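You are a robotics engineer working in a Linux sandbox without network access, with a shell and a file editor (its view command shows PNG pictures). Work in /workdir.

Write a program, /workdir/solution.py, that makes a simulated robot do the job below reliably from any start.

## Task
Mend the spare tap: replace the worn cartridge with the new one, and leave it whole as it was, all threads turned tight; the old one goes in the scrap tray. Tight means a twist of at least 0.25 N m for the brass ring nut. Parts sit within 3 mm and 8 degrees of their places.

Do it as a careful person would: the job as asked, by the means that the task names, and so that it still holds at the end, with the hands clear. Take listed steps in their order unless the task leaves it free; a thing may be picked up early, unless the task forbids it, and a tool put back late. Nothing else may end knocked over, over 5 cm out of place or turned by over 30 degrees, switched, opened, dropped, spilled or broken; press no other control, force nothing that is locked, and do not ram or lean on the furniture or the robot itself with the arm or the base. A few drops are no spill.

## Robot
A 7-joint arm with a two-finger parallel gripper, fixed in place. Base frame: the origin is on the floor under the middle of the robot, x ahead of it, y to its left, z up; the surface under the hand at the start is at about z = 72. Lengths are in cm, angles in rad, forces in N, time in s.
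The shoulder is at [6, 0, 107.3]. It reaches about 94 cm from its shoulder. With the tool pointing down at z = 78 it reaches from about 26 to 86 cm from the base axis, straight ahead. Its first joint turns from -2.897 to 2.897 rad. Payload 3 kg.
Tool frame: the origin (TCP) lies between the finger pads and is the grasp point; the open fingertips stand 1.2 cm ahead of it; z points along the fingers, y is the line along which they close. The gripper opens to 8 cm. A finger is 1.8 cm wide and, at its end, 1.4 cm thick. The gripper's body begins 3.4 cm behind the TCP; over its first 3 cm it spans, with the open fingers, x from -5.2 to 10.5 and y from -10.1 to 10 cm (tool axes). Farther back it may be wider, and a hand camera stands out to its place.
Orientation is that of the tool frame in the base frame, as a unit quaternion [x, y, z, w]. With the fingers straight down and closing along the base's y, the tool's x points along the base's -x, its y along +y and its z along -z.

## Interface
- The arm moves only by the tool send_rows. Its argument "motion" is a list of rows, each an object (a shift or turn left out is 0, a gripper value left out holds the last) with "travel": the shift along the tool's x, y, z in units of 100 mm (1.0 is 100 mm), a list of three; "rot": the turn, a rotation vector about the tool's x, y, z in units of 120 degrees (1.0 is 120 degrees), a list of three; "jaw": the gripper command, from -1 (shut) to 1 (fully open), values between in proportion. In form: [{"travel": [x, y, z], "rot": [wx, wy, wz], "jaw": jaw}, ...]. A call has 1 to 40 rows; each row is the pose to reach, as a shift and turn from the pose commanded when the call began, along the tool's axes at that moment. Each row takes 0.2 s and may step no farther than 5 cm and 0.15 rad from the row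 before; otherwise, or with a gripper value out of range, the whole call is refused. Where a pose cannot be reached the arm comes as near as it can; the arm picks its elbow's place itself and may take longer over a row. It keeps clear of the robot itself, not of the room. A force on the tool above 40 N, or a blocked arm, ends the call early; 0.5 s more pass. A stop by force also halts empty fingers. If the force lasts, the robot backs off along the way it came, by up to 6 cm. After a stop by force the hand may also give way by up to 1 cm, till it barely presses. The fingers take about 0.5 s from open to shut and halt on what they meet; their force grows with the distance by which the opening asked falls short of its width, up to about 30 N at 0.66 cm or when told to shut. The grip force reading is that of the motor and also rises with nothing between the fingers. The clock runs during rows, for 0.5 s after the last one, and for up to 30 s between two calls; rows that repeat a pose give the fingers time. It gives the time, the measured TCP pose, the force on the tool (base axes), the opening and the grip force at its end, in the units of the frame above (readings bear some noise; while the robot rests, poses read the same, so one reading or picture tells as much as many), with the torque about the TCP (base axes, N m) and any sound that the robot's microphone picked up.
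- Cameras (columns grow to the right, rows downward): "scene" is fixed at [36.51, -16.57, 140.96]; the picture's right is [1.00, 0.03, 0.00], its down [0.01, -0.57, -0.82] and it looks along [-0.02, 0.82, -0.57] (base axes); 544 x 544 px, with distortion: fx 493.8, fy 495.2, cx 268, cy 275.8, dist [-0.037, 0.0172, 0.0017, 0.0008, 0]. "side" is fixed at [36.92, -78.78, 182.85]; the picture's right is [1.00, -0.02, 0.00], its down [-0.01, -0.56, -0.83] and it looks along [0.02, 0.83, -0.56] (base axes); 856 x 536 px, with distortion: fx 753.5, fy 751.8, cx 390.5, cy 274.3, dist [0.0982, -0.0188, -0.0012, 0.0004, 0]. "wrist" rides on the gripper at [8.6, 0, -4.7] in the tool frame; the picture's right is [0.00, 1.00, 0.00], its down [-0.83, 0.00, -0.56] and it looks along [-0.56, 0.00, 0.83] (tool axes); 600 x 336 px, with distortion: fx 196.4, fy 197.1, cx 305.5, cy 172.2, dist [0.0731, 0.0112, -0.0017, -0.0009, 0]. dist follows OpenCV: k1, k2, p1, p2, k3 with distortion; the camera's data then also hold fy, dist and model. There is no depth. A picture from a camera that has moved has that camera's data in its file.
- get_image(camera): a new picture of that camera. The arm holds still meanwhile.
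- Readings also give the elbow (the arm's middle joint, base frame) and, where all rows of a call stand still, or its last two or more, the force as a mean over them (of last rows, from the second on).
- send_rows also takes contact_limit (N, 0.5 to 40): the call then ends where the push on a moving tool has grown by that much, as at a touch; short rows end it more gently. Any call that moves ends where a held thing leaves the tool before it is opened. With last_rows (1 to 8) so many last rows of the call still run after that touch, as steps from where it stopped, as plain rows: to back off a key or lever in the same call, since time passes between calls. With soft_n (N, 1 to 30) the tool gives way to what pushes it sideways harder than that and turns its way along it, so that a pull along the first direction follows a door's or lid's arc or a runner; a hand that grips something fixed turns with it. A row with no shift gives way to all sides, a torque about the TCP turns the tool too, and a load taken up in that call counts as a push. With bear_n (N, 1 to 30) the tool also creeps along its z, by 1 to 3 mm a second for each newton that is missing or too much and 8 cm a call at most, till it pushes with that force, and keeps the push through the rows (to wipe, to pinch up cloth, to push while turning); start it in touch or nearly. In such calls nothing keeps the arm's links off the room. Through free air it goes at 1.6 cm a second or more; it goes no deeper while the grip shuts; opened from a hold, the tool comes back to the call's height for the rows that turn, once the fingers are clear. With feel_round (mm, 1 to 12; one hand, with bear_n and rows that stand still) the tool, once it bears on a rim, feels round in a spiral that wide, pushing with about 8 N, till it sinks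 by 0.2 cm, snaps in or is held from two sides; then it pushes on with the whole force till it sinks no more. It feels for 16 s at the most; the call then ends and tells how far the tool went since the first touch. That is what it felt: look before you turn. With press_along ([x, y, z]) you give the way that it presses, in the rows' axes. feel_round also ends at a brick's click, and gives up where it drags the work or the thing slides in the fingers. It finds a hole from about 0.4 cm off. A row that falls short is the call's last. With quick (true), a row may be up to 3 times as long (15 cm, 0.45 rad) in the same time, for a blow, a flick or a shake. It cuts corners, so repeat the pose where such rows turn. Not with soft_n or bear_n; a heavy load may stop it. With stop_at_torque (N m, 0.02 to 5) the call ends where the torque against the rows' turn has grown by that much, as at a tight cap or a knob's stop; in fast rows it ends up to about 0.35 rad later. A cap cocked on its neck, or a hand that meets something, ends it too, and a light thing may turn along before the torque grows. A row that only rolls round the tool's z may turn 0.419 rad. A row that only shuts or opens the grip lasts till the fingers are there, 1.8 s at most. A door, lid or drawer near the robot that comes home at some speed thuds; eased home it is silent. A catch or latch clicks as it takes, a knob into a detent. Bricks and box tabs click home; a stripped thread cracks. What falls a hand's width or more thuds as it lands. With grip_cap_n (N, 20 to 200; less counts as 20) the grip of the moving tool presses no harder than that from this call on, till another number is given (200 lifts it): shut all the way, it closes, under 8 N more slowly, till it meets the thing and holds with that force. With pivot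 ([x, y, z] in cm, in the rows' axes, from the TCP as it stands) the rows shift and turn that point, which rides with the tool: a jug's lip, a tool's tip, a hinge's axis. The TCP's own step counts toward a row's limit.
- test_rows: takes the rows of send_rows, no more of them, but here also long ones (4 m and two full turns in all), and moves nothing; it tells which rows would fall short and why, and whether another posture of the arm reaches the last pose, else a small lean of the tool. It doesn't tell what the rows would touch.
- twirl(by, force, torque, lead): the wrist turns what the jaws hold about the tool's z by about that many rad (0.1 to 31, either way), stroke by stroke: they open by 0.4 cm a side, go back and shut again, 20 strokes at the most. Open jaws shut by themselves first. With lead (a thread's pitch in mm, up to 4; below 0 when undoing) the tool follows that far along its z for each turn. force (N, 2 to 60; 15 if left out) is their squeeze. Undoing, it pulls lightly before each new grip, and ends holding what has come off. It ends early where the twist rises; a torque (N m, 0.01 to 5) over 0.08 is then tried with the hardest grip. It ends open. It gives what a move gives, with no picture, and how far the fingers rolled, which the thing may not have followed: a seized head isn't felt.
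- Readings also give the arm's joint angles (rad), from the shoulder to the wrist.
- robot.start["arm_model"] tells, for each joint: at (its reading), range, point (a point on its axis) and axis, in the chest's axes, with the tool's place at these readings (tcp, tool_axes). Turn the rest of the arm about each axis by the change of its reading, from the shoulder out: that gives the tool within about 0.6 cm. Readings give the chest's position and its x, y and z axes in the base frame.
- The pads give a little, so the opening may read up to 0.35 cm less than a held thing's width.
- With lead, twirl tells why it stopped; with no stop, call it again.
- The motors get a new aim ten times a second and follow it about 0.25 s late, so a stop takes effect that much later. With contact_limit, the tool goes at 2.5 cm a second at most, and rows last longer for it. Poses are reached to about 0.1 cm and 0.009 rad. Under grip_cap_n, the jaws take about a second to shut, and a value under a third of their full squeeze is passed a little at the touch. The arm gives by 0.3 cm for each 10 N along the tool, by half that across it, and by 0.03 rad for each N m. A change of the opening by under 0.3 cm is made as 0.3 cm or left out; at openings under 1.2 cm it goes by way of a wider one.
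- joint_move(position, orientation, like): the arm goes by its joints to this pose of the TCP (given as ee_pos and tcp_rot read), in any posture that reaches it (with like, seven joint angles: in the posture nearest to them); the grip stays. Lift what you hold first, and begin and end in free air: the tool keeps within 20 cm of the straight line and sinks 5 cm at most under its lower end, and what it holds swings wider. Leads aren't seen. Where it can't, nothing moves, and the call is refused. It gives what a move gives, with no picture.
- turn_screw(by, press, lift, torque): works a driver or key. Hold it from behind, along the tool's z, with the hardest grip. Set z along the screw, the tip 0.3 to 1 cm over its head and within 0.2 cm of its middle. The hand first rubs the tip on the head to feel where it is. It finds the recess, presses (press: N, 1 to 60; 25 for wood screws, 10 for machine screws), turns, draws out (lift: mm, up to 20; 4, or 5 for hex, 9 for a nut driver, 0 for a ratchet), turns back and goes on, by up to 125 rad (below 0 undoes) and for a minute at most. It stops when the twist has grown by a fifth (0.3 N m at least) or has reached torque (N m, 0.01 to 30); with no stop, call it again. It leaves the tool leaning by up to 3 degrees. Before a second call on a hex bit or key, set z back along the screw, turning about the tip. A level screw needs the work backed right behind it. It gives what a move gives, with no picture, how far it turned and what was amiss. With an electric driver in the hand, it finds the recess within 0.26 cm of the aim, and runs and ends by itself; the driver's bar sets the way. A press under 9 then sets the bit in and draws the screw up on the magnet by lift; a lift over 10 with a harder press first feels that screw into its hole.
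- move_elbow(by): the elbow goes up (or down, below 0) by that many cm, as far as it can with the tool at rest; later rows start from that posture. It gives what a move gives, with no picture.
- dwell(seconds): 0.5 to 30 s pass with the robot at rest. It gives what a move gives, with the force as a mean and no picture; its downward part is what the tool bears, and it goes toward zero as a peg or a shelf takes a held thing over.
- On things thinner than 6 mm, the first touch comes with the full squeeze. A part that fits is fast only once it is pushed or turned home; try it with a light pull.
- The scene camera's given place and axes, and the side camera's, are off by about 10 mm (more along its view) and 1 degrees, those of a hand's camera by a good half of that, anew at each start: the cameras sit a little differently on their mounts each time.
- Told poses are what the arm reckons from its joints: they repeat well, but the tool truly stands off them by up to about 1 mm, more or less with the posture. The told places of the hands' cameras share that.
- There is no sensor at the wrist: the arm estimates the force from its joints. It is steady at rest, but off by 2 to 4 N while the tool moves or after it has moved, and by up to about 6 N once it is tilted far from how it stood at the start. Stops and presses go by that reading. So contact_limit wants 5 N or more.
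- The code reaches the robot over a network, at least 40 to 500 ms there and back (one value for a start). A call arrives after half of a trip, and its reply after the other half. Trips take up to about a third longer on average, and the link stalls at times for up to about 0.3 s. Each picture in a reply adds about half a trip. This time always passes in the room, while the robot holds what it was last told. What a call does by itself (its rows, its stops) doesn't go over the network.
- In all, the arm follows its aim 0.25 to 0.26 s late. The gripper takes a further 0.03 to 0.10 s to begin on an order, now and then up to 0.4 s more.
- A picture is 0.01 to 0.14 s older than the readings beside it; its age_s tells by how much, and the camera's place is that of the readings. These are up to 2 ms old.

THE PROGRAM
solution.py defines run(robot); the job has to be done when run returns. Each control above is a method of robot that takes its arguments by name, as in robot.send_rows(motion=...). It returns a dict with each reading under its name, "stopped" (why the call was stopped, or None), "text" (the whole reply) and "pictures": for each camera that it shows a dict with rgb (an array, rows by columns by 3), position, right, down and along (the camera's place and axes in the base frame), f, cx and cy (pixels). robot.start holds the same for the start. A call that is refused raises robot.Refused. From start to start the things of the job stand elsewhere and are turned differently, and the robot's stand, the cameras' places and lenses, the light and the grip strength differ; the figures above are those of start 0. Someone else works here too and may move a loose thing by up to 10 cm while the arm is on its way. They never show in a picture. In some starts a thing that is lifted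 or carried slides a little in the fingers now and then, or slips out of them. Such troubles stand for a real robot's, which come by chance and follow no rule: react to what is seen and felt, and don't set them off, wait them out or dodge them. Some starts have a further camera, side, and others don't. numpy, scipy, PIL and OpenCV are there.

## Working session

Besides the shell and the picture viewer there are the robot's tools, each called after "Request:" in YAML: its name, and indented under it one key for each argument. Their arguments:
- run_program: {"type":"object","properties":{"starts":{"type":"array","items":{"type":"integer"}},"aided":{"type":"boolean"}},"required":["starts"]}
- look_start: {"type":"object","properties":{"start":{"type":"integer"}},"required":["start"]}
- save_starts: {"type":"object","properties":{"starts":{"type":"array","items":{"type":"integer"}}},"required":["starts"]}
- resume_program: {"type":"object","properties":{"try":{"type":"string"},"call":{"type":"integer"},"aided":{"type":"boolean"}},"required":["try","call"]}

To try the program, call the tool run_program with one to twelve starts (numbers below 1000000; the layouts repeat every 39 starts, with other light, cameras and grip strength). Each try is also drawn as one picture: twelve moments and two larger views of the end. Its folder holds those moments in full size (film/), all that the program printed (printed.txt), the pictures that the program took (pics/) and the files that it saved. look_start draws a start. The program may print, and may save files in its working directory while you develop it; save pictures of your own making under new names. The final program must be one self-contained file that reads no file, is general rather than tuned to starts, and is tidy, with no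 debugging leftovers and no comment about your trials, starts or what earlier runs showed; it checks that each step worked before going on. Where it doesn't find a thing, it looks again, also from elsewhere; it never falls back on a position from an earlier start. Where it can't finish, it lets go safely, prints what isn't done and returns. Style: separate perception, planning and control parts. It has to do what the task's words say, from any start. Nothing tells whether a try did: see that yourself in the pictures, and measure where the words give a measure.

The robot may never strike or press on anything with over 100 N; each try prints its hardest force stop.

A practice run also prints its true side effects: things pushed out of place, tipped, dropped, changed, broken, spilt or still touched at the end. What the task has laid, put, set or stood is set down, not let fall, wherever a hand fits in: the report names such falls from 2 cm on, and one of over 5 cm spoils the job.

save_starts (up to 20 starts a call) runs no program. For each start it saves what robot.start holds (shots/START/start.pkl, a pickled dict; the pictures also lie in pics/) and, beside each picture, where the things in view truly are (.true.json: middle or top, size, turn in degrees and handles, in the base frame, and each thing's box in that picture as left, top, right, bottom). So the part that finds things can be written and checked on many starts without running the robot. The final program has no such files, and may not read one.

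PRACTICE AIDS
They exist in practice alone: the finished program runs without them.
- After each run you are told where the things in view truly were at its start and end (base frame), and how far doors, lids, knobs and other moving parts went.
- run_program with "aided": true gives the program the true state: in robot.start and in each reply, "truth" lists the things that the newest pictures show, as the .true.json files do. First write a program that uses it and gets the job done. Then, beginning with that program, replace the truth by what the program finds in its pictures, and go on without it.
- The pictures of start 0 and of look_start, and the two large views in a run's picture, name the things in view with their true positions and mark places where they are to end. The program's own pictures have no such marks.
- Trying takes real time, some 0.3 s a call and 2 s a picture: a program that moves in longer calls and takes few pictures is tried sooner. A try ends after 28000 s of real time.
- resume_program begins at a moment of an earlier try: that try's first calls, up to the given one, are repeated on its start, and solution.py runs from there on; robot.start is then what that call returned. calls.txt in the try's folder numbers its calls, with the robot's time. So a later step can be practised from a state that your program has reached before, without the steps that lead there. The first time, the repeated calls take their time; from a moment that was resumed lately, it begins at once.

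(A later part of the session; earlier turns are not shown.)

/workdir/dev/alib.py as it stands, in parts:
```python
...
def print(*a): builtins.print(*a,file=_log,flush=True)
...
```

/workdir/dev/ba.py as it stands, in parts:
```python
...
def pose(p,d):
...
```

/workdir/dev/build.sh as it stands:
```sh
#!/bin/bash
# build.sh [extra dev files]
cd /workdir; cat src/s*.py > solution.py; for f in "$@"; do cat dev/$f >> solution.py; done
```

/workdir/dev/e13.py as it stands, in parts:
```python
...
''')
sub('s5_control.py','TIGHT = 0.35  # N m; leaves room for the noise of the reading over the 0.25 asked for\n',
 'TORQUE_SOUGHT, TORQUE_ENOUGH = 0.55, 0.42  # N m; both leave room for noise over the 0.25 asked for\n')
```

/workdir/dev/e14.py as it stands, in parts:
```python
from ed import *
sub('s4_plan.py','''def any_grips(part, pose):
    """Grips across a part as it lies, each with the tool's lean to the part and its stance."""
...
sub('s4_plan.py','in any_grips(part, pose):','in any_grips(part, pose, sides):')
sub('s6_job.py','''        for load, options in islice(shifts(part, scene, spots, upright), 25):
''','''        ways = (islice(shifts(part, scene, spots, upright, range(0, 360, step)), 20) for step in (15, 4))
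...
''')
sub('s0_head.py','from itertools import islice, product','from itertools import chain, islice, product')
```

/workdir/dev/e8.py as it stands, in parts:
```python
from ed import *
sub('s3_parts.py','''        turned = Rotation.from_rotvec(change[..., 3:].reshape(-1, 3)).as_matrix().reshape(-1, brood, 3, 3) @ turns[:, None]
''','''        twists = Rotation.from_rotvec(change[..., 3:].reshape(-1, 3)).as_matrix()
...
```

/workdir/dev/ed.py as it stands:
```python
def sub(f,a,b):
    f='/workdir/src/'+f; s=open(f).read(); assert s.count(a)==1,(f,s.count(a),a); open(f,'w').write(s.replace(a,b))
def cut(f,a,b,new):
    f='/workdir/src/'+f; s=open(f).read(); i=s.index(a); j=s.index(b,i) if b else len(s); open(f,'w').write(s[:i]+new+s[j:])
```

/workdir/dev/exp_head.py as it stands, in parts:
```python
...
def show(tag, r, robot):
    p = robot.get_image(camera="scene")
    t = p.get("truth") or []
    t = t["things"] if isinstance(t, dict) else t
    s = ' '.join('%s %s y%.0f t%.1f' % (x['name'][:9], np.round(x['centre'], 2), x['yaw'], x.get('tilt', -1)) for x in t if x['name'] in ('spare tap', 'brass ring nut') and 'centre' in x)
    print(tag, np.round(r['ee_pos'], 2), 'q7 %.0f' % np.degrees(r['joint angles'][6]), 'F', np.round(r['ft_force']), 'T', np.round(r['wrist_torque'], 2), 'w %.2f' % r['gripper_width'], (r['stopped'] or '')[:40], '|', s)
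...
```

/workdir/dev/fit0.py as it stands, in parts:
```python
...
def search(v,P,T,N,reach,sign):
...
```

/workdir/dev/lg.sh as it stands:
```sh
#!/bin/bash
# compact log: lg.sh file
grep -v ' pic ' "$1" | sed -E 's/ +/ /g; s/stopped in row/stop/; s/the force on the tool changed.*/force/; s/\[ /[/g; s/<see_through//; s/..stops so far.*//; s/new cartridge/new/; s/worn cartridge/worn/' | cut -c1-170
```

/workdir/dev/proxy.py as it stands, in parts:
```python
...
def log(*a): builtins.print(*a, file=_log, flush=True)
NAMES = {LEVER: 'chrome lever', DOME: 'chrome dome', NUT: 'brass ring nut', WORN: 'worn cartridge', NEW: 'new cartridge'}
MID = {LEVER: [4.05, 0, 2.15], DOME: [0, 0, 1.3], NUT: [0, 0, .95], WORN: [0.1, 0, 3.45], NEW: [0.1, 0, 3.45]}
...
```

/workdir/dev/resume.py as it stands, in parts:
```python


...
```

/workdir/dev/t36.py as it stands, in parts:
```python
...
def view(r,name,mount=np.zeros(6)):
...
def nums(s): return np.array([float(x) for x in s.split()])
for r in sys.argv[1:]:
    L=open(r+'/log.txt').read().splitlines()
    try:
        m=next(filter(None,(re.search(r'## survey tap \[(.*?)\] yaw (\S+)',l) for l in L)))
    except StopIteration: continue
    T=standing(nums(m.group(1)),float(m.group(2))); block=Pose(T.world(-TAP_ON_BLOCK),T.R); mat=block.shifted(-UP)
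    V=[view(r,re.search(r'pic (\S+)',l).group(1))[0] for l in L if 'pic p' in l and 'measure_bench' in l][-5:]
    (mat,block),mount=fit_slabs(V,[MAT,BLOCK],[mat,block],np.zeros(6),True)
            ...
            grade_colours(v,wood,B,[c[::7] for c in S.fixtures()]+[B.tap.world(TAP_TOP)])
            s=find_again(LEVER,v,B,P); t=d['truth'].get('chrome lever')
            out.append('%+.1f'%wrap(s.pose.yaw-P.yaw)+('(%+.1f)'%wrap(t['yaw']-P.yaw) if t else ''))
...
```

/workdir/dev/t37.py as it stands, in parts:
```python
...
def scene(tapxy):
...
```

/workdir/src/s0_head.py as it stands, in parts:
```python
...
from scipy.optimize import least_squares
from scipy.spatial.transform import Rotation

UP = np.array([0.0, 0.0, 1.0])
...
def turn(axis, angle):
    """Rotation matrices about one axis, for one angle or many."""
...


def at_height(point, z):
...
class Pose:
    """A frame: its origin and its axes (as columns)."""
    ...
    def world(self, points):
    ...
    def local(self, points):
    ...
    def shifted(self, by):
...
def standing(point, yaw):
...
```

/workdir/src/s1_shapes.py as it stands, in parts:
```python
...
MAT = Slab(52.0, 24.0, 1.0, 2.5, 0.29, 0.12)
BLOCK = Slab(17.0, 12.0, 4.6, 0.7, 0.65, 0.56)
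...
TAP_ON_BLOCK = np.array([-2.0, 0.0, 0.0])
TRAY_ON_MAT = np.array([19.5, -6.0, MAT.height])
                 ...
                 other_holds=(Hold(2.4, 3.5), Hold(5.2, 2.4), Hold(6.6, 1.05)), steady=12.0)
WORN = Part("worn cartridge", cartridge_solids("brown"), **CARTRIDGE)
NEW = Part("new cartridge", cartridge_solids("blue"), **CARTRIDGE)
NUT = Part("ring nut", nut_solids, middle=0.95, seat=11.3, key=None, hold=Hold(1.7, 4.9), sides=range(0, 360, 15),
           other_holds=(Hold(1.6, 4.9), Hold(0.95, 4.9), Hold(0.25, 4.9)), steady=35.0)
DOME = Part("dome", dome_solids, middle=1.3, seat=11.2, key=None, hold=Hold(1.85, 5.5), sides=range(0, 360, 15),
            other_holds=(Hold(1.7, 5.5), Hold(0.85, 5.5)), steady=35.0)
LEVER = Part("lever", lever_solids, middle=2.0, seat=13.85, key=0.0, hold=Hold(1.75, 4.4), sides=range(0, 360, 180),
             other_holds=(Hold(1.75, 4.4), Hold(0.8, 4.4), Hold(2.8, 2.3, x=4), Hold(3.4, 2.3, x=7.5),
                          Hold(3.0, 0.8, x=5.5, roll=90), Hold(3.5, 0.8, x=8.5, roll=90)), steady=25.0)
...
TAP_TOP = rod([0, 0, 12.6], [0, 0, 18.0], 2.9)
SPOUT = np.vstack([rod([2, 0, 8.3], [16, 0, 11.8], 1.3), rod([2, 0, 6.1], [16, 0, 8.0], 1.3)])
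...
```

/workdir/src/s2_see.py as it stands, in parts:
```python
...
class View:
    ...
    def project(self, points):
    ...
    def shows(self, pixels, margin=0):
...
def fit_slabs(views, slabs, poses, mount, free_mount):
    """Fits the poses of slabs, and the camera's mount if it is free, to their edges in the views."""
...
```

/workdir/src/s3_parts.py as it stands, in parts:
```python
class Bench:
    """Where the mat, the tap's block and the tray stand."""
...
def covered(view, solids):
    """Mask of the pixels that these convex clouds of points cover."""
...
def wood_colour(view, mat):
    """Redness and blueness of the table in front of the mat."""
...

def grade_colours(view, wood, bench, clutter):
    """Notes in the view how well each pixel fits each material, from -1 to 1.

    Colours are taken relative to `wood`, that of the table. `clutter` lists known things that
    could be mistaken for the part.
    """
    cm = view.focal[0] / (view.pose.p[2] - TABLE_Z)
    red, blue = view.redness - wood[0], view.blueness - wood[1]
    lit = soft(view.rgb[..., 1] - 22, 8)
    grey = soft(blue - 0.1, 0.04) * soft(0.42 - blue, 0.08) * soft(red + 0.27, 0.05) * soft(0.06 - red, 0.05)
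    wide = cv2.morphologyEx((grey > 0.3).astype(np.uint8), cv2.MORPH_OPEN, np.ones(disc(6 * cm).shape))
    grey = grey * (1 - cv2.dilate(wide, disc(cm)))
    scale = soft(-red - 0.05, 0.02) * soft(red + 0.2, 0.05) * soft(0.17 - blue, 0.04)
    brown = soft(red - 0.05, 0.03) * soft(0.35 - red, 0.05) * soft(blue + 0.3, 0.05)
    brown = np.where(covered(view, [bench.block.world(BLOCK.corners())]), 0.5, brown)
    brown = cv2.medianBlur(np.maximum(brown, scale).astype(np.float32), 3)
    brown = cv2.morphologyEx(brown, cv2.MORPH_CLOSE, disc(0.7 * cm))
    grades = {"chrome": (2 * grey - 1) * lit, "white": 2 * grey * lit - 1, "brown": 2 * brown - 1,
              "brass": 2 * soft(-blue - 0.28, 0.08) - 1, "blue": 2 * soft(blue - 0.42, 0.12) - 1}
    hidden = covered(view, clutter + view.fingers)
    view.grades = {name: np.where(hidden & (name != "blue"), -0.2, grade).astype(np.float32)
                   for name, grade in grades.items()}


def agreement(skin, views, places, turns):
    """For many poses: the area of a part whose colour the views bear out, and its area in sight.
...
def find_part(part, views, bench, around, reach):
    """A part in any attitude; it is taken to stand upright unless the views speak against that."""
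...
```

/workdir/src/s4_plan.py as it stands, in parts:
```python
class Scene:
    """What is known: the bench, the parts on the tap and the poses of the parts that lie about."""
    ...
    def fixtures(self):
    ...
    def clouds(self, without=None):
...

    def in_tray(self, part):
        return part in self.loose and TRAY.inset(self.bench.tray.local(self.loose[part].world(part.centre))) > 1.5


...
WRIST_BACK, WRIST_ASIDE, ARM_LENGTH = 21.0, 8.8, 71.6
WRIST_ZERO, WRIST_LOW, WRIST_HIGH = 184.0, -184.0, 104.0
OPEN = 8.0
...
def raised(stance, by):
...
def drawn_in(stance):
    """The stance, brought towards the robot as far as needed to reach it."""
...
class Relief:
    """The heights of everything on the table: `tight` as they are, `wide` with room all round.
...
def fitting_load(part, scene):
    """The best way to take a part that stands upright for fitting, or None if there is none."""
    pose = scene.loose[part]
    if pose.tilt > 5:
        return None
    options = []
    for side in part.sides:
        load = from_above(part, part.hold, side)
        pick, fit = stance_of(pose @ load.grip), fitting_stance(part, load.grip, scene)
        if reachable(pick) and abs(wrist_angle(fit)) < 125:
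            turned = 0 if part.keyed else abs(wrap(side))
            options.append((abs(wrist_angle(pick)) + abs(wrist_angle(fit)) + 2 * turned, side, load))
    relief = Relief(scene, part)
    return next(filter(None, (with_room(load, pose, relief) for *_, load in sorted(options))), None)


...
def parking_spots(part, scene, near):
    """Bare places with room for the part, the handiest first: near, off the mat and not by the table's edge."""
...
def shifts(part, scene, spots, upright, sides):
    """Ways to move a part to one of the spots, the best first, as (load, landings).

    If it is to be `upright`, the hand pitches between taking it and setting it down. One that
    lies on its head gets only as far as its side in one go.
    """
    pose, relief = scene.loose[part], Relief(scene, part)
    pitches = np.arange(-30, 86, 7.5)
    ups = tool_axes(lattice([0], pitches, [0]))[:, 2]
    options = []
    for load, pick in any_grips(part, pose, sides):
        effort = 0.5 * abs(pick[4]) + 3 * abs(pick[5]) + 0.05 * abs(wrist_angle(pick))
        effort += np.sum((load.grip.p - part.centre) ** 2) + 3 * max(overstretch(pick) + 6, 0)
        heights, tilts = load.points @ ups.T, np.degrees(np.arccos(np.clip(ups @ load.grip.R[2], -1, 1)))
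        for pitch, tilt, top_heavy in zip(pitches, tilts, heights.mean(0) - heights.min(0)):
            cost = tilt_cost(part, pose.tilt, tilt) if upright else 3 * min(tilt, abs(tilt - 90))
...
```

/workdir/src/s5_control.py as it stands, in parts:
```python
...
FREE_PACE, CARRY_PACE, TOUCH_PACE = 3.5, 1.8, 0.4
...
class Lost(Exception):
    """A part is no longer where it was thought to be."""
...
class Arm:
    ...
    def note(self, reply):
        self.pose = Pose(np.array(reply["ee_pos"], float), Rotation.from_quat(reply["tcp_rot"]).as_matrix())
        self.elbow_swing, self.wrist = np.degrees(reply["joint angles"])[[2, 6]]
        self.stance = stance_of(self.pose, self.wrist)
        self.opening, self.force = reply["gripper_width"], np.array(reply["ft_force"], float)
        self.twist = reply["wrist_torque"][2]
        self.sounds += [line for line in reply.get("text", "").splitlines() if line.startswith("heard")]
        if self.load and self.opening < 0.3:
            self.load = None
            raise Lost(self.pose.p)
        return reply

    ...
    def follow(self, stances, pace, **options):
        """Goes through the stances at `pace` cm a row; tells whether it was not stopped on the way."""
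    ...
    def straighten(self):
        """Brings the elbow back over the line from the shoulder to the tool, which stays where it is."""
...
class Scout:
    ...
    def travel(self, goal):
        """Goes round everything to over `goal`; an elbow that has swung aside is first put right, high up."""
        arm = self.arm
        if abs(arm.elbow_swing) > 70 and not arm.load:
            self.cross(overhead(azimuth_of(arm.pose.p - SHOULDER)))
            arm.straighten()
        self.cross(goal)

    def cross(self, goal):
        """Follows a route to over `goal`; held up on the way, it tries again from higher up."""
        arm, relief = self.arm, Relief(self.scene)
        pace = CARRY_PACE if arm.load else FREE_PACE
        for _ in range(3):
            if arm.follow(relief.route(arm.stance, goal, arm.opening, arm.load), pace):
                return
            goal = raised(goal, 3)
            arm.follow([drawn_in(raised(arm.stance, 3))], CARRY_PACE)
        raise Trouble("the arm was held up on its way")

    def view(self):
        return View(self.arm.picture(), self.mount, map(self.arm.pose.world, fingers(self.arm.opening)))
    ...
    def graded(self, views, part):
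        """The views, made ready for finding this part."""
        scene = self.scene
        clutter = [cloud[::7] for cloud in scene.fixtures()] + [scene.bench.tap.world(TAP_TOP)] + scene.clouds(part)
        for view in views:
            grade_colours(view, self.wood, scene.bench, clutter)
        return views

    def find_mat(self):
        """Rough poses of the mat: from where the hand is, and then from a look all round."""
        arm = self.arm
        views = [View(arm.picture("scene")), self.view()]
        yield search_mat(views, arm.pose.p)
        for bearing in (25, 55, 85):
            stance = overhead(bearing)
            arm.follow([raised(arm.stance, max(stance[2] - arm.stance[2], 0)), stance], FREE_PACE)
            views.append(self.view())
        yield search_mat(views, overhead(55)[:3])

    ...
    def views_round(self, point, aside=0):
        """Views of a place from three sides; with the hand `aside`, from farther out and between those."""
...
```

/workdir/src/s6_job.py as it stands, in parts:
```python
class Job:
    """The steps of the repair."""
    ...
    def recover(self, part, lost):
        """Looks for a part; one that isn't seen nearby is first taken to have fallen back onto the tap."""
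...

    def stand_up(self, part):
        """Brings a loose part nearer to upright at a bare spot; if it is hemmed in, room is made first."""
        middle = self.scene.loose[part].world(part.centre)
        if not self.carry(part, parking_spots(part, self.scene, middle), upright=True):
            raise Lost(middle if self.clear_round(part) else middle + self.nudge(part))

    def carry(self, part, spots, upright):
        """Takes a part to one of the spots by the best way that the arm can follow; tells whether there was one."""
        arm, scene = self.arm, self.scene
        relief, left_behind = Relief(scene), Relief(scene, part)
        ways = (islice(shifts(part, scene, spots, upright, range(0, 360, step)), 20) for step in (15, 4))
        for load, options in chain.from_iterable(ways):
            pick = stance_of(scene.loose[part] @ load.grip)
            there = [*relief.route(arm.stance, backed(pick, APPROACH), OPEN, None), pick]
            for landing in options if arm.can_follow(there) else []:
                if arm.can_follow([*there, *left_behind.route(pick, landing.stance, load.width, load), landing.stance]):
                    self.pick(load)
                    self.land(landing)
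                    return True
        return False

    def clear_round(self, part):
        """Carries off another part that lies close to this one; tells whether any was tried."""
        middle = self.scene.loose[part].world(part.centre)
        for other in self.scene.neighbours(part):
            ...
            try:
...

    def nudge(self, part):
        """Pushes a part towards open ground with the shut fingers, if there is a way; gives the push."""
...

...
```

```bash
cd /workdir; cat > dev/t39.py <<'EOF'
import sys,glob,re,pickle
exec(open('/workdir/dev/t36.py').read().split("for r in sys.argv")[0])
for r in sys.argv[1:]:
    L=open(r+'/log.txt').read().splitlines()
    m=next(filter(None,(re.search(r'## survey tap \[(.*?)\] yaw (\S+)',l) for l in L)))
    T=standing(nums(m.group(1)),float(m.group(2))); block=Pose(T.world(-TAP_ON_BLOCK),T.R); mat=block.shifted(-UP)
    V=[view(r,re.search(r'pic (\S+)',l).group(1))[0] for l in L if 'pic p' in l and 'measure_bench' in l][-5:]
    (mat,block),mount=fit_slabs(V,[MAT,BLOCK],[mat,block],np.zeros(6),True)
    B=Bench(mat,block,mat@standing(TRAY_ON_MAT,0)); wood=wood_colour(V[0],mat); res={}
    for f in sorted(glob.glob(r+'/p*.pkl'))[5::2]:
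        if 'find_mat' in f: continue
        v,d=view(r,f.split('/')[-1][:-4],mount); grade_colours(v,wood,B,[])
        tn=d['truth'].get('brass ring nut')
        for name,part,mid in (('chrome lever',LEVER,[4.05,0,2.15]),('chrome dome',DOME,[0,0,1.3]),('worn cartridge',WORN,[0,0,3.45])):
            t=d['truth'].get(name)
            if not t or t['centre'][2]>78 or (t['tilt'] and part is not DOME): continue
            if tn and np.linalg.norm(np.subtract(tn['centre'],t['centre']))<10: continue
            P=standing(t['centre'],t['yaw']); P=P.shifted(-P.R@mid); pts=P.world(part.fine.points)
            if not v.shows(v.project(pts)).all(): continue
            mk=covered(v,[pts]); cm=v.focal[0]/v.pose.local(P.p)[2]
            res.setdefault(name,[]).append((v.grades['brass'][mk]>0).sum()/cm**2)
    print(r[8:],{k[-6:]:(round(np.median(x),1),round(max(x),1)) for k,x in res.items()},flush=True)
EOF
OMP_NUM_THREADS=1 python dev/t39.py runs/060_start10{00,01,02,03,04,06,08,09,10,11} runs/039_start{63,85,88,89,92} 2>&1 | sed 's/np.float64//g'
```

```text
_start1000 {' lever': ((0.0), (0.0)), 'e dome': ((0.0), (0.1)), 'tridge': ((0.0), (0.0))}
_start1001 {' lever': ((0.0), (0.0)), 'e dome': ((0.0), (0.0))}
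_start1002 {'e dome': ((0.0), (0.0)), ' lever': ((0.0), (0.0))}
_start1003 {'e dome': ((0.0), (0.0)), 'tridge': ((0.0), (0.0)), ' lever': ((0.0), (0.0))}
_start1004 {' lever': ((0.0), (0.0)), 'e dome': ((0.0), (0.0))}
_start1006 {'e dome': ((0.0), (0.0)), ' lever': ((0.0), (0.0)), 'tridge': ((0.0), (0.0))}
_start1008 {' lever': ((0.0), (0.5)), 'e dome': ((0.0), (0.0)), 'tridge': ((0.0), (0.1))}
_start1009 {'e dome': ((0.0), (0.1)), ' lever': ((0.0), (0.0))}
_start1010 {'e dome': ((0.0), (0.0)), ' lever': ((0.0), (0.0))}
_start1011 {' lever': ((0.0), (0.0)), 'e dome': ((0.0), (0.0)), 'tridge': ((0.0), (0.0))}
_start63 {' lever': ((0.0), (0.0)), 'e dome': ((0.0), (1.8))}
_start85 {' lever': ((0.0), (0.0)), 'e dome': ((0.0), (0.0))}
_start88 {' lever': ((0.0), (0.0)), 'e dome': ((0.0), (0.0))}
_start89 {' lever': ((0.0), (0.0)), 'e dome': ((0.0), (0.0))}
_start92 {' lever': ((0.0), (0.0)), 'e dome': ((0.0), (0.4)), 'tridge': ((0.0), (0.1))}
```

```bash
cd /workdir/dev; python - <<'EOF'
from ed import *
sub('s4_plan.py', '184.0, -184.0, 104.0', '184.0, -184.0, 114.0')
sub('s0_head.py', 'from scipy.spatial.transform', 'from scipy.spatial import KDTree\nfrom scipy.spatial.transform')
sub('s4_plan.py', '''    def in_tray(self, part):''', '''    def roofed(self, part):
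        """Whether the spout or another part juts out over this one, so that it can't be lifted."""
        points = self.loose[part].world(part.coarse.points)
        others = np.vstack([self.bench.tap.world(SPOUT), *self.clouds(part)])
        roof = KDTree(others[others[:, 2] > points[:, 2].max(), :2])
        return (roof.query(points[:, :2])[0] < 0.2).mean() > 0.08

    def in_tray(self, part):''')
sub('s4_plan.py', '''    if pose.tilt > 5:
        return None
    options''', '''    if pose.tilt > 5 or scene.roofed(part):
        return None
    options''')
sub('s4_plan.py', '''    pose, relief = scene.loose[part], Relief(scene, part)
    pitches''', '''    if scene.roofed(part):
        return
    pose, relief = scene.loose[part], Relief(scene, part)
    pitches''')
sub('s3_parts.py', 'def grade_colours(view, wood, bench, clutter):', 'def grade_colours(view, wood, bench, fixtures, others):')
sub('s3_parts.py', '''    Colours are taken relative to `wood`, that of the table. `clutter` lists known things that
    could be mistaken for the part.
''', '''    Colours are taken relative to `wood`, that of the table. The `fixtures` and the `others` among
    the parts are masked wherever they could be mistaken for a material.
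''')
sub('s3_parts.py', '''    hidden = covered(view, clutter + view.fingers)
    view.grades = {name: np.where(hidden & (name != "blue"), -0.2, grade).astype(np.float32)
                   for name, grade in grades.items()}
''', '''    fixed, loose = covered(view, fixtures + view.fingers), covered(view, others)
    masks = {"blue": False, "brass": fixed | (loose & (grades["brass"] < 0))}
    view.grades = {name: np.where(masks.get(name, fixed | loose), -0.2, grade).astype(np.float32)
                   for name, grade in grades.items()}
''')
sub('s5_control.py', '''        clutter = [cloud[::7] for cloud in scene.fixtures()] + [scene.bench.tap.world(TAP_TOP)] + scene.clouds(part)
        for view in views:
            grade_colours(view, self.wood, scene.bench, clutter)
''', '''        fixtures = [cloud[::7] for cloud in scene.fixtures()] + [scene.bench.tap.world(TAP_TOP)]
        for view in views:
            grade_colours(view, self.wood, scene.bench, fixtures, scene.clouds(part))
''')
sub('s5_control.py', '''        self.elbow_swing, self.wrist = np.degrees(reply["joint angles"])[[2, 6]]
''', '''        swing, self.wrist = np.degrees(reply["joint angles"])[[2, 6]]
        self.elbow_aside = abs(swing) > 70
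''')
sub('s5_control.py', 'if abs(arm.elbow_swing) > 70 and not arm.load:', 'if arm.elbow_aside and not arm.load:')
sub('s5_control.py', '''            arm.follow([drawn_in(raised(arm.stance, 3))], CARRY_PACE)
        raise''', '''            arm.follow([drawn_in(raised(arm.stance, 3))], CARRY_PACE)
            if arm.elbow_aside:
                arm.straighten()
        raise''')
EOF
cd ..; python -c "
from scipy.spatial import KDTree; import numpy as np
print(KDTree(np.zeros((0,2))).query(np.zeros((3,2)))[0])"
cat > dev/resume1007.py <<'EOF'


def _run(robot):
    job = Job(robot)
    tap = standing([47.7, 46.3, 73.0], -45)
    block = tap @ standing(-TAP_ON_BLOCK, 0)
    mat = standing(at_height(block.p, 72.0), -45)
    job.scout.scene = sc = Scene(Bench(mat, block, mat @ standing(TRAY_ON_MAT, 0)))
    sc.stack = [WORN, NUT]
    job.scout.views_round(np.array([29.21, 37.36, 73.31]))
EOF
dev/build.sh proxy.py resume1007.py
```

```text
[inf inf inf]
```

Request:
resume_program:
  try: "060_start1007"
  call: 113
  aided: true

```text
start 1007: the program ran to its end; ended at 267 s after 9 calls; force stops 0; side effects: none; picture: runs/061_start1007/film.png
truly, at the start (base frame, cm): new cartridge middle [32.9, 57.8, 76.5], turned -123.0 degrees; chrome dome middle [47.7, 46.3, 85.5], turned -45.0 degrees; chrome lever middle [50.6, 43.4, 89.0], turned -45.0 degrees; scrap tray top [58.7, 26.9, 73.4], turned -45.0 degrees
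truly, at the end (base frame, cm): new cartridge middle [32.9, 57.8, 76.5], turned -123.0 degrees; brass ring nut middle [47.7, 46.3, 85.2], turned -44.0 degrees; chrome dome middle [29.2, 37.4, 73.3], turned 168.0 degrees; chrome lever middle [36.8, 29.6, 74.2], turned -45.0 degrees; worn cartridge middle [47.7, 46.2, 85.7], turned -45.0 degrees; scrap tray top [58.7, 26.9, 73.4], turned -45.0 degrees; spare tap middle [51.4, 42.6, 79.3], turned -45.0 degrees; green work board middle [49.1, 44.9, 72.5], turned -45.0 degrees; scrap tray middle [58.7, 26.9, 74.1], turned -45.0 degrees
```

```bash
cd /workdir; dev/lg.sh runs/061_start1007/log.txt | head -9 | cut -c1-150
echo "dict(tap=[51.3,64.0], stack=[], loose={LEVER:(4,-19.5,-1,-45),DOME:(-11,-19.5,-1,-45),NUT:(-22,-19.5,-1,-45)}, locate={NEW:(-10,0.5)}, steps=[('install',NEW)])" > dev/resume.cfg; grep -n "DROP" -A9 runs/060_start1003/log.txt | cut -c1-60 | head -12; dev/build.sh proxy.py resume.py
```

```text
 1 t249 travel<_run<run n8 [-10.39 -20.82 90.67] [157 -21 0] q3 -93 q7 102 F[0 -1 0] w 8.00 ['out of reach, approached as far as the arm can: row 3 (r
 2 t250 travel<_run<run n3 [-10.4 -20.78 90.79] [157 -21 0] q3 -92 q7 94 F[1 0 1] w 8.00 ['out of reach, approached as far as the arm can: row 1 (row 
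 3 t254 straighten<travel<_run n0 [-10.39 -20.73 90.84] [157 -21 0] q3 3 q7 119 F[0 -3 -3] w 8.00 
 4 t256 travel<_run<run n7 [-6.8 -19.42 98.43] [158 0 0] q3 -7 q7 81 F[0 -1 -2] w 8.00 
 6 t262 travel<_run<run n19 [-6.73 -19.4 95.53] [278 0 0] q3 -15 q7 -38 F[0 0 1] w 8.00 
 8 t267 travel<_run<run n19 [-6.77 -19.41 95.49] [398 0 0] q3 -26 q7 -156 F[0 -1 -2] w 8.00 
{'name': 'chrome lever', 'centre': [36.8, 29.6, 74.2], 'size': [12.5, 4.4, 4.3], 'yaw': -45.0, 'tilt': 0, 'foot_top_z': [72.0, 76.3]}
{'name': 'chrome dome', 'centre': [29.2, 37.4, 73.3], 'size': [5.5, 5.5, 2.6], 'yaw': 168.0, 'tilt': 180, 'foot_top_z': [72.0, 74.6]}
{'name': 'brass ring nut', 'centre': [47.7, 46.3, 85.2], 'size': [4.9, 4.9, 1.9], 'yaw': -44.0, 'tilt': 0, 'foot_top_z': [84.3, 86.2]}
119:      !!!! DROP new cartridge at [-2.8  -0.89 21.45]
120- 94 t202 travel<insert<install        n17 [-1.38 -0.42 9
121- 95 t204 travel<insert<install        n3 [-1.38 -0.4  94
122-      ## install LOST [50.11 64.75 94.44]
123- 96 t205 withdraw<recover<see_through n5 [ -1.44  -0.46 
124- 97 t207 jaws<withdraw<recover        n3 [ -1.36  -0.42 
125- 98 t210 travel<look_round<locate     n12 [-1.37 -0.45 9
126- 99     pic p023_look_round
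127-100 t215 travel<look_round<locate     n19 [-1.36 -0.4  9
128-101     pic p024_look_round
```

Request:
resume_program:
  try: "060_start1003"
  call: 97
  aided: true

```text
start 1003: the program ran to its end; ended at 365 s after 81 calls; force stops 0; side effects: none; picture: runs/062_start1003/film.png
truly, at the start (base frame, cm): new cartridge middle [41.5, 69.2, 76.5], turned -92.0 degrees; chrome dome middle [51.3, 64.0, 85.5], turned -45.0 degrees; chrome lever middle [54.1, 61.1, 89.0], turned -45.0 degrees; scrap tray top [62.2, 44.5, 73.4], turned -45.0 degrees
truly, at the end (base frame, cm): new cartridge middle [51.2, 64.0, 85.7], turned -44.0 degrees; brass ring nut middle [22.1, 65.7, 73.0], turned -82.0 degrees; chrome dome middle [29.8, 58.0, 73.3], turned -45.0 degrees; chrome lever middle [40.3, 47.3, 74.2], turned -46.0 degrees; worn cartridge middle [62.3, 44.7, 76.9], turned 0.0 degrees; scrap tray top [62.3, 44.6, 73.4], turned -45.0 degrees; spare tap middle [55.0, 60.3, 79.3], turned -45.0 degrees; green work board middle [52.7, 62.6, 72.5], turned -45.0 degrees; scrap tray middle [62.3, 44.6, 74.1], turned -45.0 degrees
Done install new cartridge
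```

```bash
cd /workdir; dev/lg.sh runs/062_start1003/log.txt | grep -E '##|pick<|land<|insert' | cut -c1-150 | head -50; grep -n "DROP" -A6 runs/060_start1010/log.txt | cut -c1-60 | tail -7
echo "dict(tap=[47.5,67.5], stack=[WORN], loose={LEVER:(0,-19.5,-1,-45),DOME:(-11,-19.5,-1,-45),NEW:(-12,-0.6,0,154)}, locate={NUT:(3,-10)}, steps=[('set_aside',NUT),('set_aside',LEVER)])" > dev/resume.cfg
```

```text
 ## look_round support 18.8 tilt 90 3.6s
 ## locate new at [-6.85 0.61 1.75] yaw -133 tilt 90 | err [0.07 0. 0.04] yaw -89 tilt 90 rib False 3.6s
 ## clear_round new False LOST? 0.0s
 ## set_aside LOST [45.31 70.78 74.75]
 ## install LOST [45.31 70.78 74.75]
 ## look_round support 18.5 tilt 90 4.0s
 ## locate new at [-6.84 0.59 1.77] yaw -134 tilt 90 | err [0.06 -0.02 0.04] yaw -90 tilt 90 rib False 4.0s
 43 t272 travel<pick<carry n11 [-13.41 -1.09 81.56] [137 0 -12] q3 -8 q7 107 F[2 1 -2] w 8.01 
 44 t274 jaws<pick<carry n3 [-13.42 -1.09 81.56] [137 0 -12] q3 -8 q7 107 F[2 1 -2] w 2.42 
 45 t275 pick<carry<stand_up n2 [-13.52 -1.04 81.55] [137 -1 -12] q3 -8 q7 107 F[2 1 -3] w 2.42 
 ## confirm new at [-6.84 0.59 1.77] yaw -134 tilt 90 | err [0.06 -0.02 0.04] yaw -90 tilt 90 0.0s
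 46 t276 pick<carry<stand_up n3 [-13.4 -0.34 78.62] [137 0 -12] q3 -8 q7 108 F[3 1 -1] w 2.42 
 ## confirm new at [-6.84 0.59 1.77] yaw -134 tilt 90 | err [0.06 -0.02 0.04] yaw -90 tilt 90 0.0s
 47 t278 feel<pick<carry n8 [-13.45 0.3 74.75] [137 0 -12] q3 -8 q7 108 F[2 2 0] w 2.42 
 49 t286 travel<land<carry n29 [5.55 -14.06 81.71] [239 0 0] q3 8 q7 -1 F[0 1 -1] w 0.83 off[-0.06 0.08 0.01] tilt 89 
 50 t292 travel<land<carry n28 [22.57 -26.79 81.34] [331 83 -1] q3 -10 q7 -16 F[-3 -3 1] w 0.81 off[-0.02 0.04 0.06] tilt 7 
 51 t295 feel<land<carry n11 [22.54 -26.9 78.81] [331 82 -1] q3 -10 q7 -14 F[-4 -1 2] w 0.81 off[-0.09 -0.02 0.05] tilt 7 stop 9: force
 ## set_aside LOST [47.88 29.3 74.4 ]
 ## install LOST [47.88 29.3 74.4 ]
 ## look_round support 10.4 tilt 0 3.2s
 ## locate new at [21.96 -27.1 -0.99] yaw 150 tilt 0 | err [0.06 -0.04 -0.04] yaw -2 tilt 0 rib True 3.2s
 ## measure_tap tap [51.34 64.07 73. ] yaw -44.8 | err [0.06 0.06] 0.2 0.2s
 64 t332 travel<pick<install n15 [22.03 -27.1 85.22] [150 0 0] q3 -26 q7 54 F[0 1 -2] w 8.01 
 65 t333 jaws<pick<install n3 [22.05 -27.1 85.21] [150 0 0] q3 -26 q7 54 F[0 1 -2] w 4.00 
 66 t334 pick<install n2 [22.02 -27.17 85.45] [150 0 0] q3 -26 q7 54 F[0 1 -2] w 4.00 
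 ## find_again support 10.4 moved [-0.01 -0.01 0. ]
 ## confirm new at [22.01 -27.14 -0.99] yaw 150 tilt 0 | err [0.06 -0.04 -0.04] yaw -2 tilt 0 0.2s
 68 t336 pick<install n4 [22.01 -27.07 80.92] [150 0 0] q3 -22 q7 50 F[1 2 0] w 4.00 
 ## find_again support 12.1 moved [0.02 -0.02 0. ]
 ## confirm new at [22.01 -27.14 -0.99] yaw 150 tilt 0 | err [0.06 -0.04 -0.04] yaw -2 tilt 0 0.3s
 70 t338 feel<pick<install n6 [21.98 -27.17 78.36] [150 0 0] q3 -19 q7 48 F[1 2 1] w 4.00 
 72 t347 travel<insert<install n30 [0.1 0.04 94.45] [225 0 0] q3 -4 q7 8 F[1 1 -1] w 0.83 off[-0.05 -0.01 -0.05] tilt 1 
 73 t351 feel<insert<install n18 [-0.01 -0.03 88.54] [225 0 0] q3 -4 q7 8 F[1 0 0] w 0.83 off[-0.04 -0.02 -0.06] tilt 1 stop 18: force
 ## install ======== new True 1.1s
174:      !!!! DROP ring nut at [ 2.92 -4.49 17.88]
175-137 t377 travel<land<carry            n17 [ 2.94 -4.55 9
176-138 t379 travel<land<carry            n3 [ 2.94 -4.55 90
177-      ## set_aside LOST [46.34 62.21 90.91]
178-139 t381 withdraw<recover<see_through n5 [ 3.03 -4.74 97
179-140 t383 jaws<withdraw<recover        n3 [ 3.03 -4.74 97
180-141 t385 travel<look_round<locate     n6 [ 2.95 -4.53 95
```

Request:
resume_program:
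  try: "060_start1010"
  call: 173
  aided: true

```text
start 1010: the program crashed; ended at 1294 s after 178 calls; force stops 0; side effects: none; picture: runs/063_start1010/film.png
truly, at the start (base frame, cm): new cartridge middle [38.7, 75.6, 76.5], turned -115.0 degrees; chrome dome middle [47.7, 67.5, 85.5], turned -45.0 degrees; chrome lever middle [50.6, 64.7, 89.0], turned -45.0 degrees; scrap tray top [58.7, 48.1, 73.4], turned -45.0 degrees
truly, at the end (base frame, cm): new cartridge middle [38.6, 75.6, 76.5], turned -115.0 degrees; brass ring nut middle [37.2, 48.8, 73.0], turned -106.0 degrees; chrome dome middle [26.1, 61.6, 73.3], turned -45.0 degrees; chrome lever middle [35.7, 50.3, 74.2], turned -59.0 degrees; worn cartridge middle [47.6, 67.4, 85.7], turned -45.0 degrees; scrap tray top [58.7, 48.1, 73.4], turned -45.0 degrees; spare tap middle [51.4, 63.8, 79.3], turned -45.0 degrees; scrap tray middle [58.7, 48.1, 74.1], turned -45.0 degrees; green work board middle [49.1, 66.1, 72.5], turned -45.0 degrees
Traceback (most recent call last):
  File "solution.py", line 1752, in run
    try: _run(PX)
         ~~~~^^^^
  File "solution.py", line 1779, in _run
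    job.see_through(getattr(job, name), part); print('Done', name, part.name)
    ~~~~~~~~~~~~~~~^^^^^^^^^^^^^^^^^^^^^^^^^^
  File "solution.py", line 1758, in _see_through
    try: return _st(self, *a)
                ~~~^^^^^^^^^^
  File "solution.py", line 1375, in see_through
    raise Trouble(f"the {part.name} would not go where it should")
<run_path>.Trouble: the ring nut would not go where it should
```

```bash
cd /workdir; dev/lg.sh runs/063_start1010/log.txt | grep -E '##|close_on|land<|insert' | cut -c1-150 | head -70
```

```text
 ## look_round support 5.3 tilt 100 2.4s
 ## look_round support 4.4 tilt 98 2.1s
 ## locate ring nut at [6.21 -18.47 1.66] yaw 115 tilt 98 | err [0.86 0.67 1.52] yaw -0 tilt 180 rib True 4.5s
 ## clear_round ring nut False LOST? 0.2s
 ## set_aside LOST [38.06 49.47 74.52]
 ## look_round support 3.7 tilt 96 2.4s
 ## locate ring nut at [6.37 -18.42 1.59] yaw 83 tilt 96 | err [0.89 0.78 1.49] yaw -0 tilt 180 rib True 2.4s
 ## clear_round ring nut False LOST? 0.2s
 ## set_aside LOST [38.09 49.58 74.49]
 ## look_round support 4.1 tilt 99 2.1s
 ## locate ring nut at [6.09 -18.39 1.68] yaw 113 tilt 99 | err [0.84 0.82 1.53] yaw -0 tilt 180 rib True 2.1s
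 ## clear_round ring nut False LOST? 0.2s
 ## set_aside LOST [38.04 49.62 74.53]
 ## look_round support 4.1 tilt 100 2.3s
 ## locate ring nut at [6.3 -18.48 1.71] yaw 113 tilt 100 | err [0.94 0.58 1.54] yaw -0 tilt 180 rib True 2.3s
 ## clear_round ring nut False LOST? 0.2s
 ## set_aside LOST [38.14 49.38 74.54]
 ## look_round support 3.9 tilt 90 2.7s
 ## locate ring nut at [6.18 -18.28 1.42] yaw 125 tilt 90 | err [0.95 0.85 1.42] yaw -0 tilt 180 rib True 2.7s
 ## clear_round ring nut False LOST? 0.2s
 ## set_aside LOST [38.15 49.65 74.42]
 ## look_round support 3.9 tilt 90 2.6s
 ## locate ring nut at [6.34 -18.3 1.42] yaw 132 tilt 90 | err [1.12 0.63 1.42] yaw -0 tilt 180 rib True 2.6s
 ## clear_round ring nut False LOST? 0.2s
 ## set_aside LOST [38.32 49.43 74.42]
 ## look_round support 4.3 tilt 99 2.7s
 ## locate ring nut at [6.23 -18.43 1.68] yaw 113 tilt 99 | err [0.9 0.71 1.53] yaw -0 tilt 180 rib True 2.7s
 ## clear_round ring nut False LOST? 0.2s
 ## set_aside LOST [38.1 49.51 74.53]
 ## look_round support 3.8 tilt 95 2.7s
 ## locate ring nut at [6.67 -18.46 1.58] yaw 53 tilt 95 | err [1.07 0.55 1.49] yaw 0 tilt 180 rib True 2.7s
 ## clear_round ring nut False LOST? 0.2s
 ## set_aside LOST [38.27 49.35 74.49]
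 ## look_round support 4.0 tilt 90 2.7s
 ## locate ring nut at [6.31 -18.31 1.43] yaw 121 tilt 90 | err [0.99 0.78 1.42] yaw -0 tilt 180 rib True 2.7s
 ## clear_round ring nut False LOST? 0.2s
 ## set_aside LOST [38.19 49.58 74.42]
 ## look_round support 3.9 tilt 90 2.6s
 ## locate ring nut at [6.61 -18.41 1.42] yaw 119 tilt 90 | err [1.11 0.54 1.42] yaw -0 tilt 180 rib True 2.6s
 ## clear_round ring nut False LOST? 0.2s
 ## set_aside LOST [38.31 49.34 74.42]
 ## look_round support 4.3 tilt 101 2.7s
 ## locate ring nut at [6.1 -18.44 1.74] yaw 93 tilt 101 | err [0.79 0.81 1.56] yaw -0 tilt 180 rib True 2.7s
 ## clear_round ring nut False LOST? 0.2s
 ## set_aside LOST [37.99 49.61 74.56]
 ## look_round support 4.1 tilt 100 2.7s
 ## locate ring nut at [6.17 -18.41 1.69] yaw 114 tilt 100 | err [0.89 0.74 1.53] yaw -0 tilt 180 rib True 2.7s
 ## clear_round ring nut False LOST? 0.2s
 ## set_aside LOST [38.09 49.54 74.53]
 ## look_round support 4.0 tilt 99 2.8s
 ## locate ring nut at [6.08 -18.42 1.68] yaw 114 tilt 99 | err [0.81 0.8 1.53] yaw -0 tilt 180 rib True 2.8s
 ## clear_round ring nut False LOST? 0.2s
 ## set_aside LOST [38.01 49.6 74.53]
 ## look_round support 4.1 tilt 99 2.7s
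 ## locate ring nut at [6.16 -18.44 1.68] yaw 113 tilt 99 | err [0.85 0.73 1.53] yaw -0 tilt 180 rib True 2.7s
 ## clear_round ring nut False LOST? 0.2s
 ## set_aside LOST [38.05 49.53 74.53]
 ## look_round support 4.1 tilt 100 2.7s
 ## locate ring nut at [6.09 -18.4 1.69] yaw 114 tilt 100 | err [0.83 0.8 1.53] yaw -0 tilt 180 rib True 2.7s
 ## clear_round ring nut False LOST? 0.2s
 ## set_aside LOST [38.03 49.6 74.53]
 ## look_round support 4.0 tilt 95 2.7s
 ## locate ring nut at [6.66 -18.51 1.57] yaw 95 tilt 95 | err [1.01 0.56 1.49] yaw -0 tilt 180 rib True 2.7s
 ## clear_round ring nut False LOST? 0.2s
 ## set_aside LOST [38.21 49.36 74.49]
 ## look_round support 4.2 tilt 101 2.7s
 ## locate ring nut at [6.26 -18.42 1.74] yaw 92 tilt 101 | err [0.93 0.69 1.56] yaw -0 tilt 180 rib True 2.7s
 ## clear_round ring nut False LOST? 0.2s
 ## set_aside LOST [38.13 49.49 74.56]
 ## look_round support 4.2 tilt 100 2.8s
```

```bash
cd /workdir; cat > dev/t40.py <<'EOF'
exec(open('/workdir/dev/t36.py').read().split("for r in sys.argv")[0])
r='runs/063_start1010'
L=open(r+'/log.txt').read().splitlines()
T=standing([47.6,67.4,73],-45); block=Pose(T.world(-TAP_ON_BLOCK),T.R); mat=block.shifted(-UP)
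V=[view(r,re.search(r'pic (\S+)',l).group(1))[0] for l in L if 'pic p' in l and 'measure_bench' in l][-5:]
(mat,block),mount=fit_slabs(V,[MAT,BLOCK],[mat,block],np.zeros(6),True)
B=Bench(mat,block,mat@standing(TRAY_ON_MAT,0)); wood=wood_colour(V[0],mat); S=Scene(B)
names=[re.search(r'pic (\S+)',l).group(1) for l in L if 'pic p' in l and 'look_round' in l][3:6]
W=[view(r,n,mount)[0] for n in names]
lev=standing(T.world([0,-19.5,-1]),-45)
rows=[]
for v in W:
    grade_colours(v,wood,B,[c[::7] for c in S.fixtures()],[lev.world(LEVER.fine.points)])
    u=v.project(np.array([[37.2,48.8,73.0]]))[0].astype(int); sl=np.s_[max(u[1]-50,0):u[1]+50,max(u[0]-60,0):u[0]+60]
    g=np.repeat(((v.grades['brass'][sl]+1)*127)[...,None],3,2)
    rows.append(cv2.resize(np.vstack([v.rgb[sl][...,::-1],g]).astype(np.uint8),(360,600),interpolation=cv2.INTER_NEAREST))
cv2.imwrite('v/a.png',np.hstack(rows))
s=find_part(NUT,W,B,np.array([37.2,48.8,73.0]),12); print(s.pose.tilt,s.mark)
Rt=turn([1,0,0],180); print(agreement(NUT.fine,W,np.array([[37.2,48.8,73.9]]),Rt[None]))
EOF
OMP_NUM_THREADS=1 python dev/t40.py
```

```text
96.33962202260808 4.346696160349235
(array([-0.08]), array([14.91]))
```

View /workdir/v/a.png

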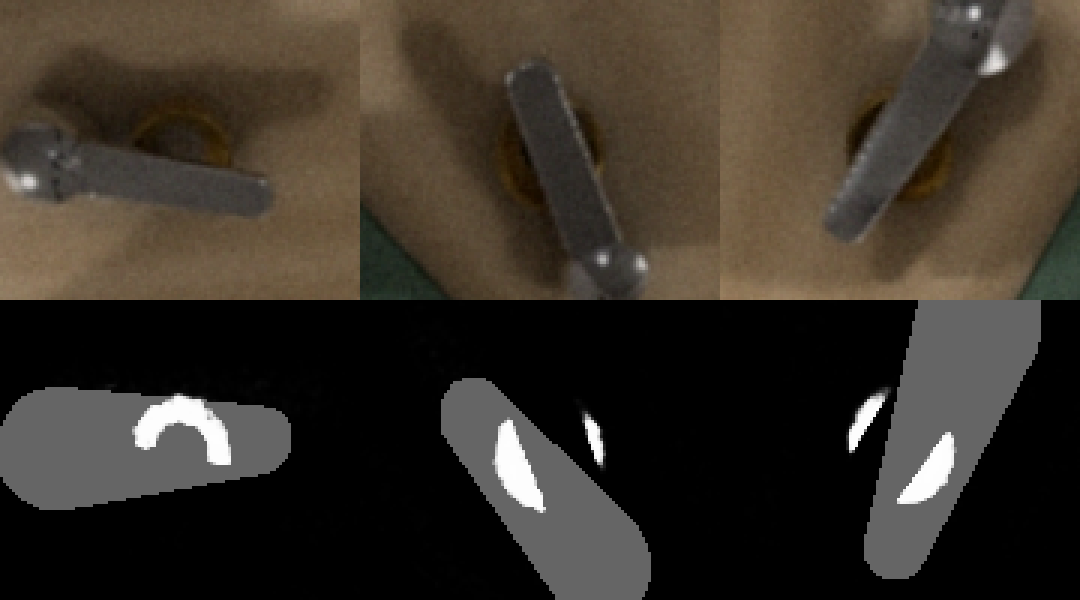

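```bash
cd /workdir/dev; python - <<'EOF'
from ed import *
cut('s6_job.py', '    def stand_up(self, part):', '    def carry(self', '''    def stand_up(self, part):
        """Brings a loose part nearer to upright at a bare spot; if it is hemmed in, room is made first.

        Half hidden, it may have been seen wrongly, so in the end its pose doesn't bar the way to its neighbours.
        """
        middle, neighbours = self.scene.loose[part].world(part.centre), self.scene.neighbours(part)
        if self.carry(part, parking_spots(part, self.scene, middle), upright=True):
            return
        if self.clear_away(neighbours, middle):
            raise Lost(middle)
        push = self.nudge(part)
        if not push.any():
            del self.scene.loose[part]
            self.clear_away(neighbours, middle)
        raise Lost(middle + push)

''')
cut('s6_job.py', '    def clear_round(self, part):', '    def nudge(self', '''    def clear_away(self, parts, place):
        """Carries one of these parts well away from a place; tells whether any was tried."""
        for part in parts:
            spots = [spot for spot in parking_spots(part, self.scene, place) if np.linalg.norm(spot - place) > 16]
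            try:
                if self.carry(part, spots, upright=True):
                    return True
            except Lost as lost:
                self.recover(part, lost)
                return True
        return False

''')
EOF
cd ..; sed -i "s/^_trace(Job, 'clear_round'.*/_trace(Job, 'clear_away', lambda s, o, parts, at: '%s %s LOST?' % ([p.name for p in parts], o))/" dev/proxy.py; dev/build.sh proxy.py resume.py
```

```text
(no output)
```

Request:
resume_program:
  try: "060_start1010"
  call: 173
  aided: true

```text
start 1010: the program ran to its end; ended at 951 s after 181 calls; force stops 0; side effects: none; picture: runs/064_start1010/film.png
truly, at the start (base frame, cm): new cartridge middle [38.7, 75.6, 76.5], turned -115.0 degrees; chrome dome middle [47.7, 67.5, 85.5], turned -45.0 degrees; chrome lever middle [50.6, 64.7, 89.0], turned -45.0 degrees; scrap tray top [58.7, 48.1, 73.4], turned -45.0 degrees
truly, at the end (base frame, cm): new cartridge middle [38.6, 75.6, 76.5], turned -115.0 degrees; brass ring nut middle [40.7, 45.6, 73.0], turned 129.0 degrees; chrome dome middle [26.1, 61.6, 73.3], turned -45.0 degrees; chrome lever middle [48.6, 34.4, 74.2], turned -104.0 degrees; worn cartridge middle [47.6, 67.4, 85.7], turned -45.0 degrees; scrap tray top [58.7, 48.1, 73.4], turned -45.0 degrees; spare tap middle [51.4, 63.8, 79.3], turned -45.0 degrees; green work board middle [49.1, 66.1, 72.5], turned -45.0 degrees; scrap tray middle [58.7, 48.1, 74.1], turned -45.0 degrees
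Done set_aside ring nut
Done set_aside lever
```

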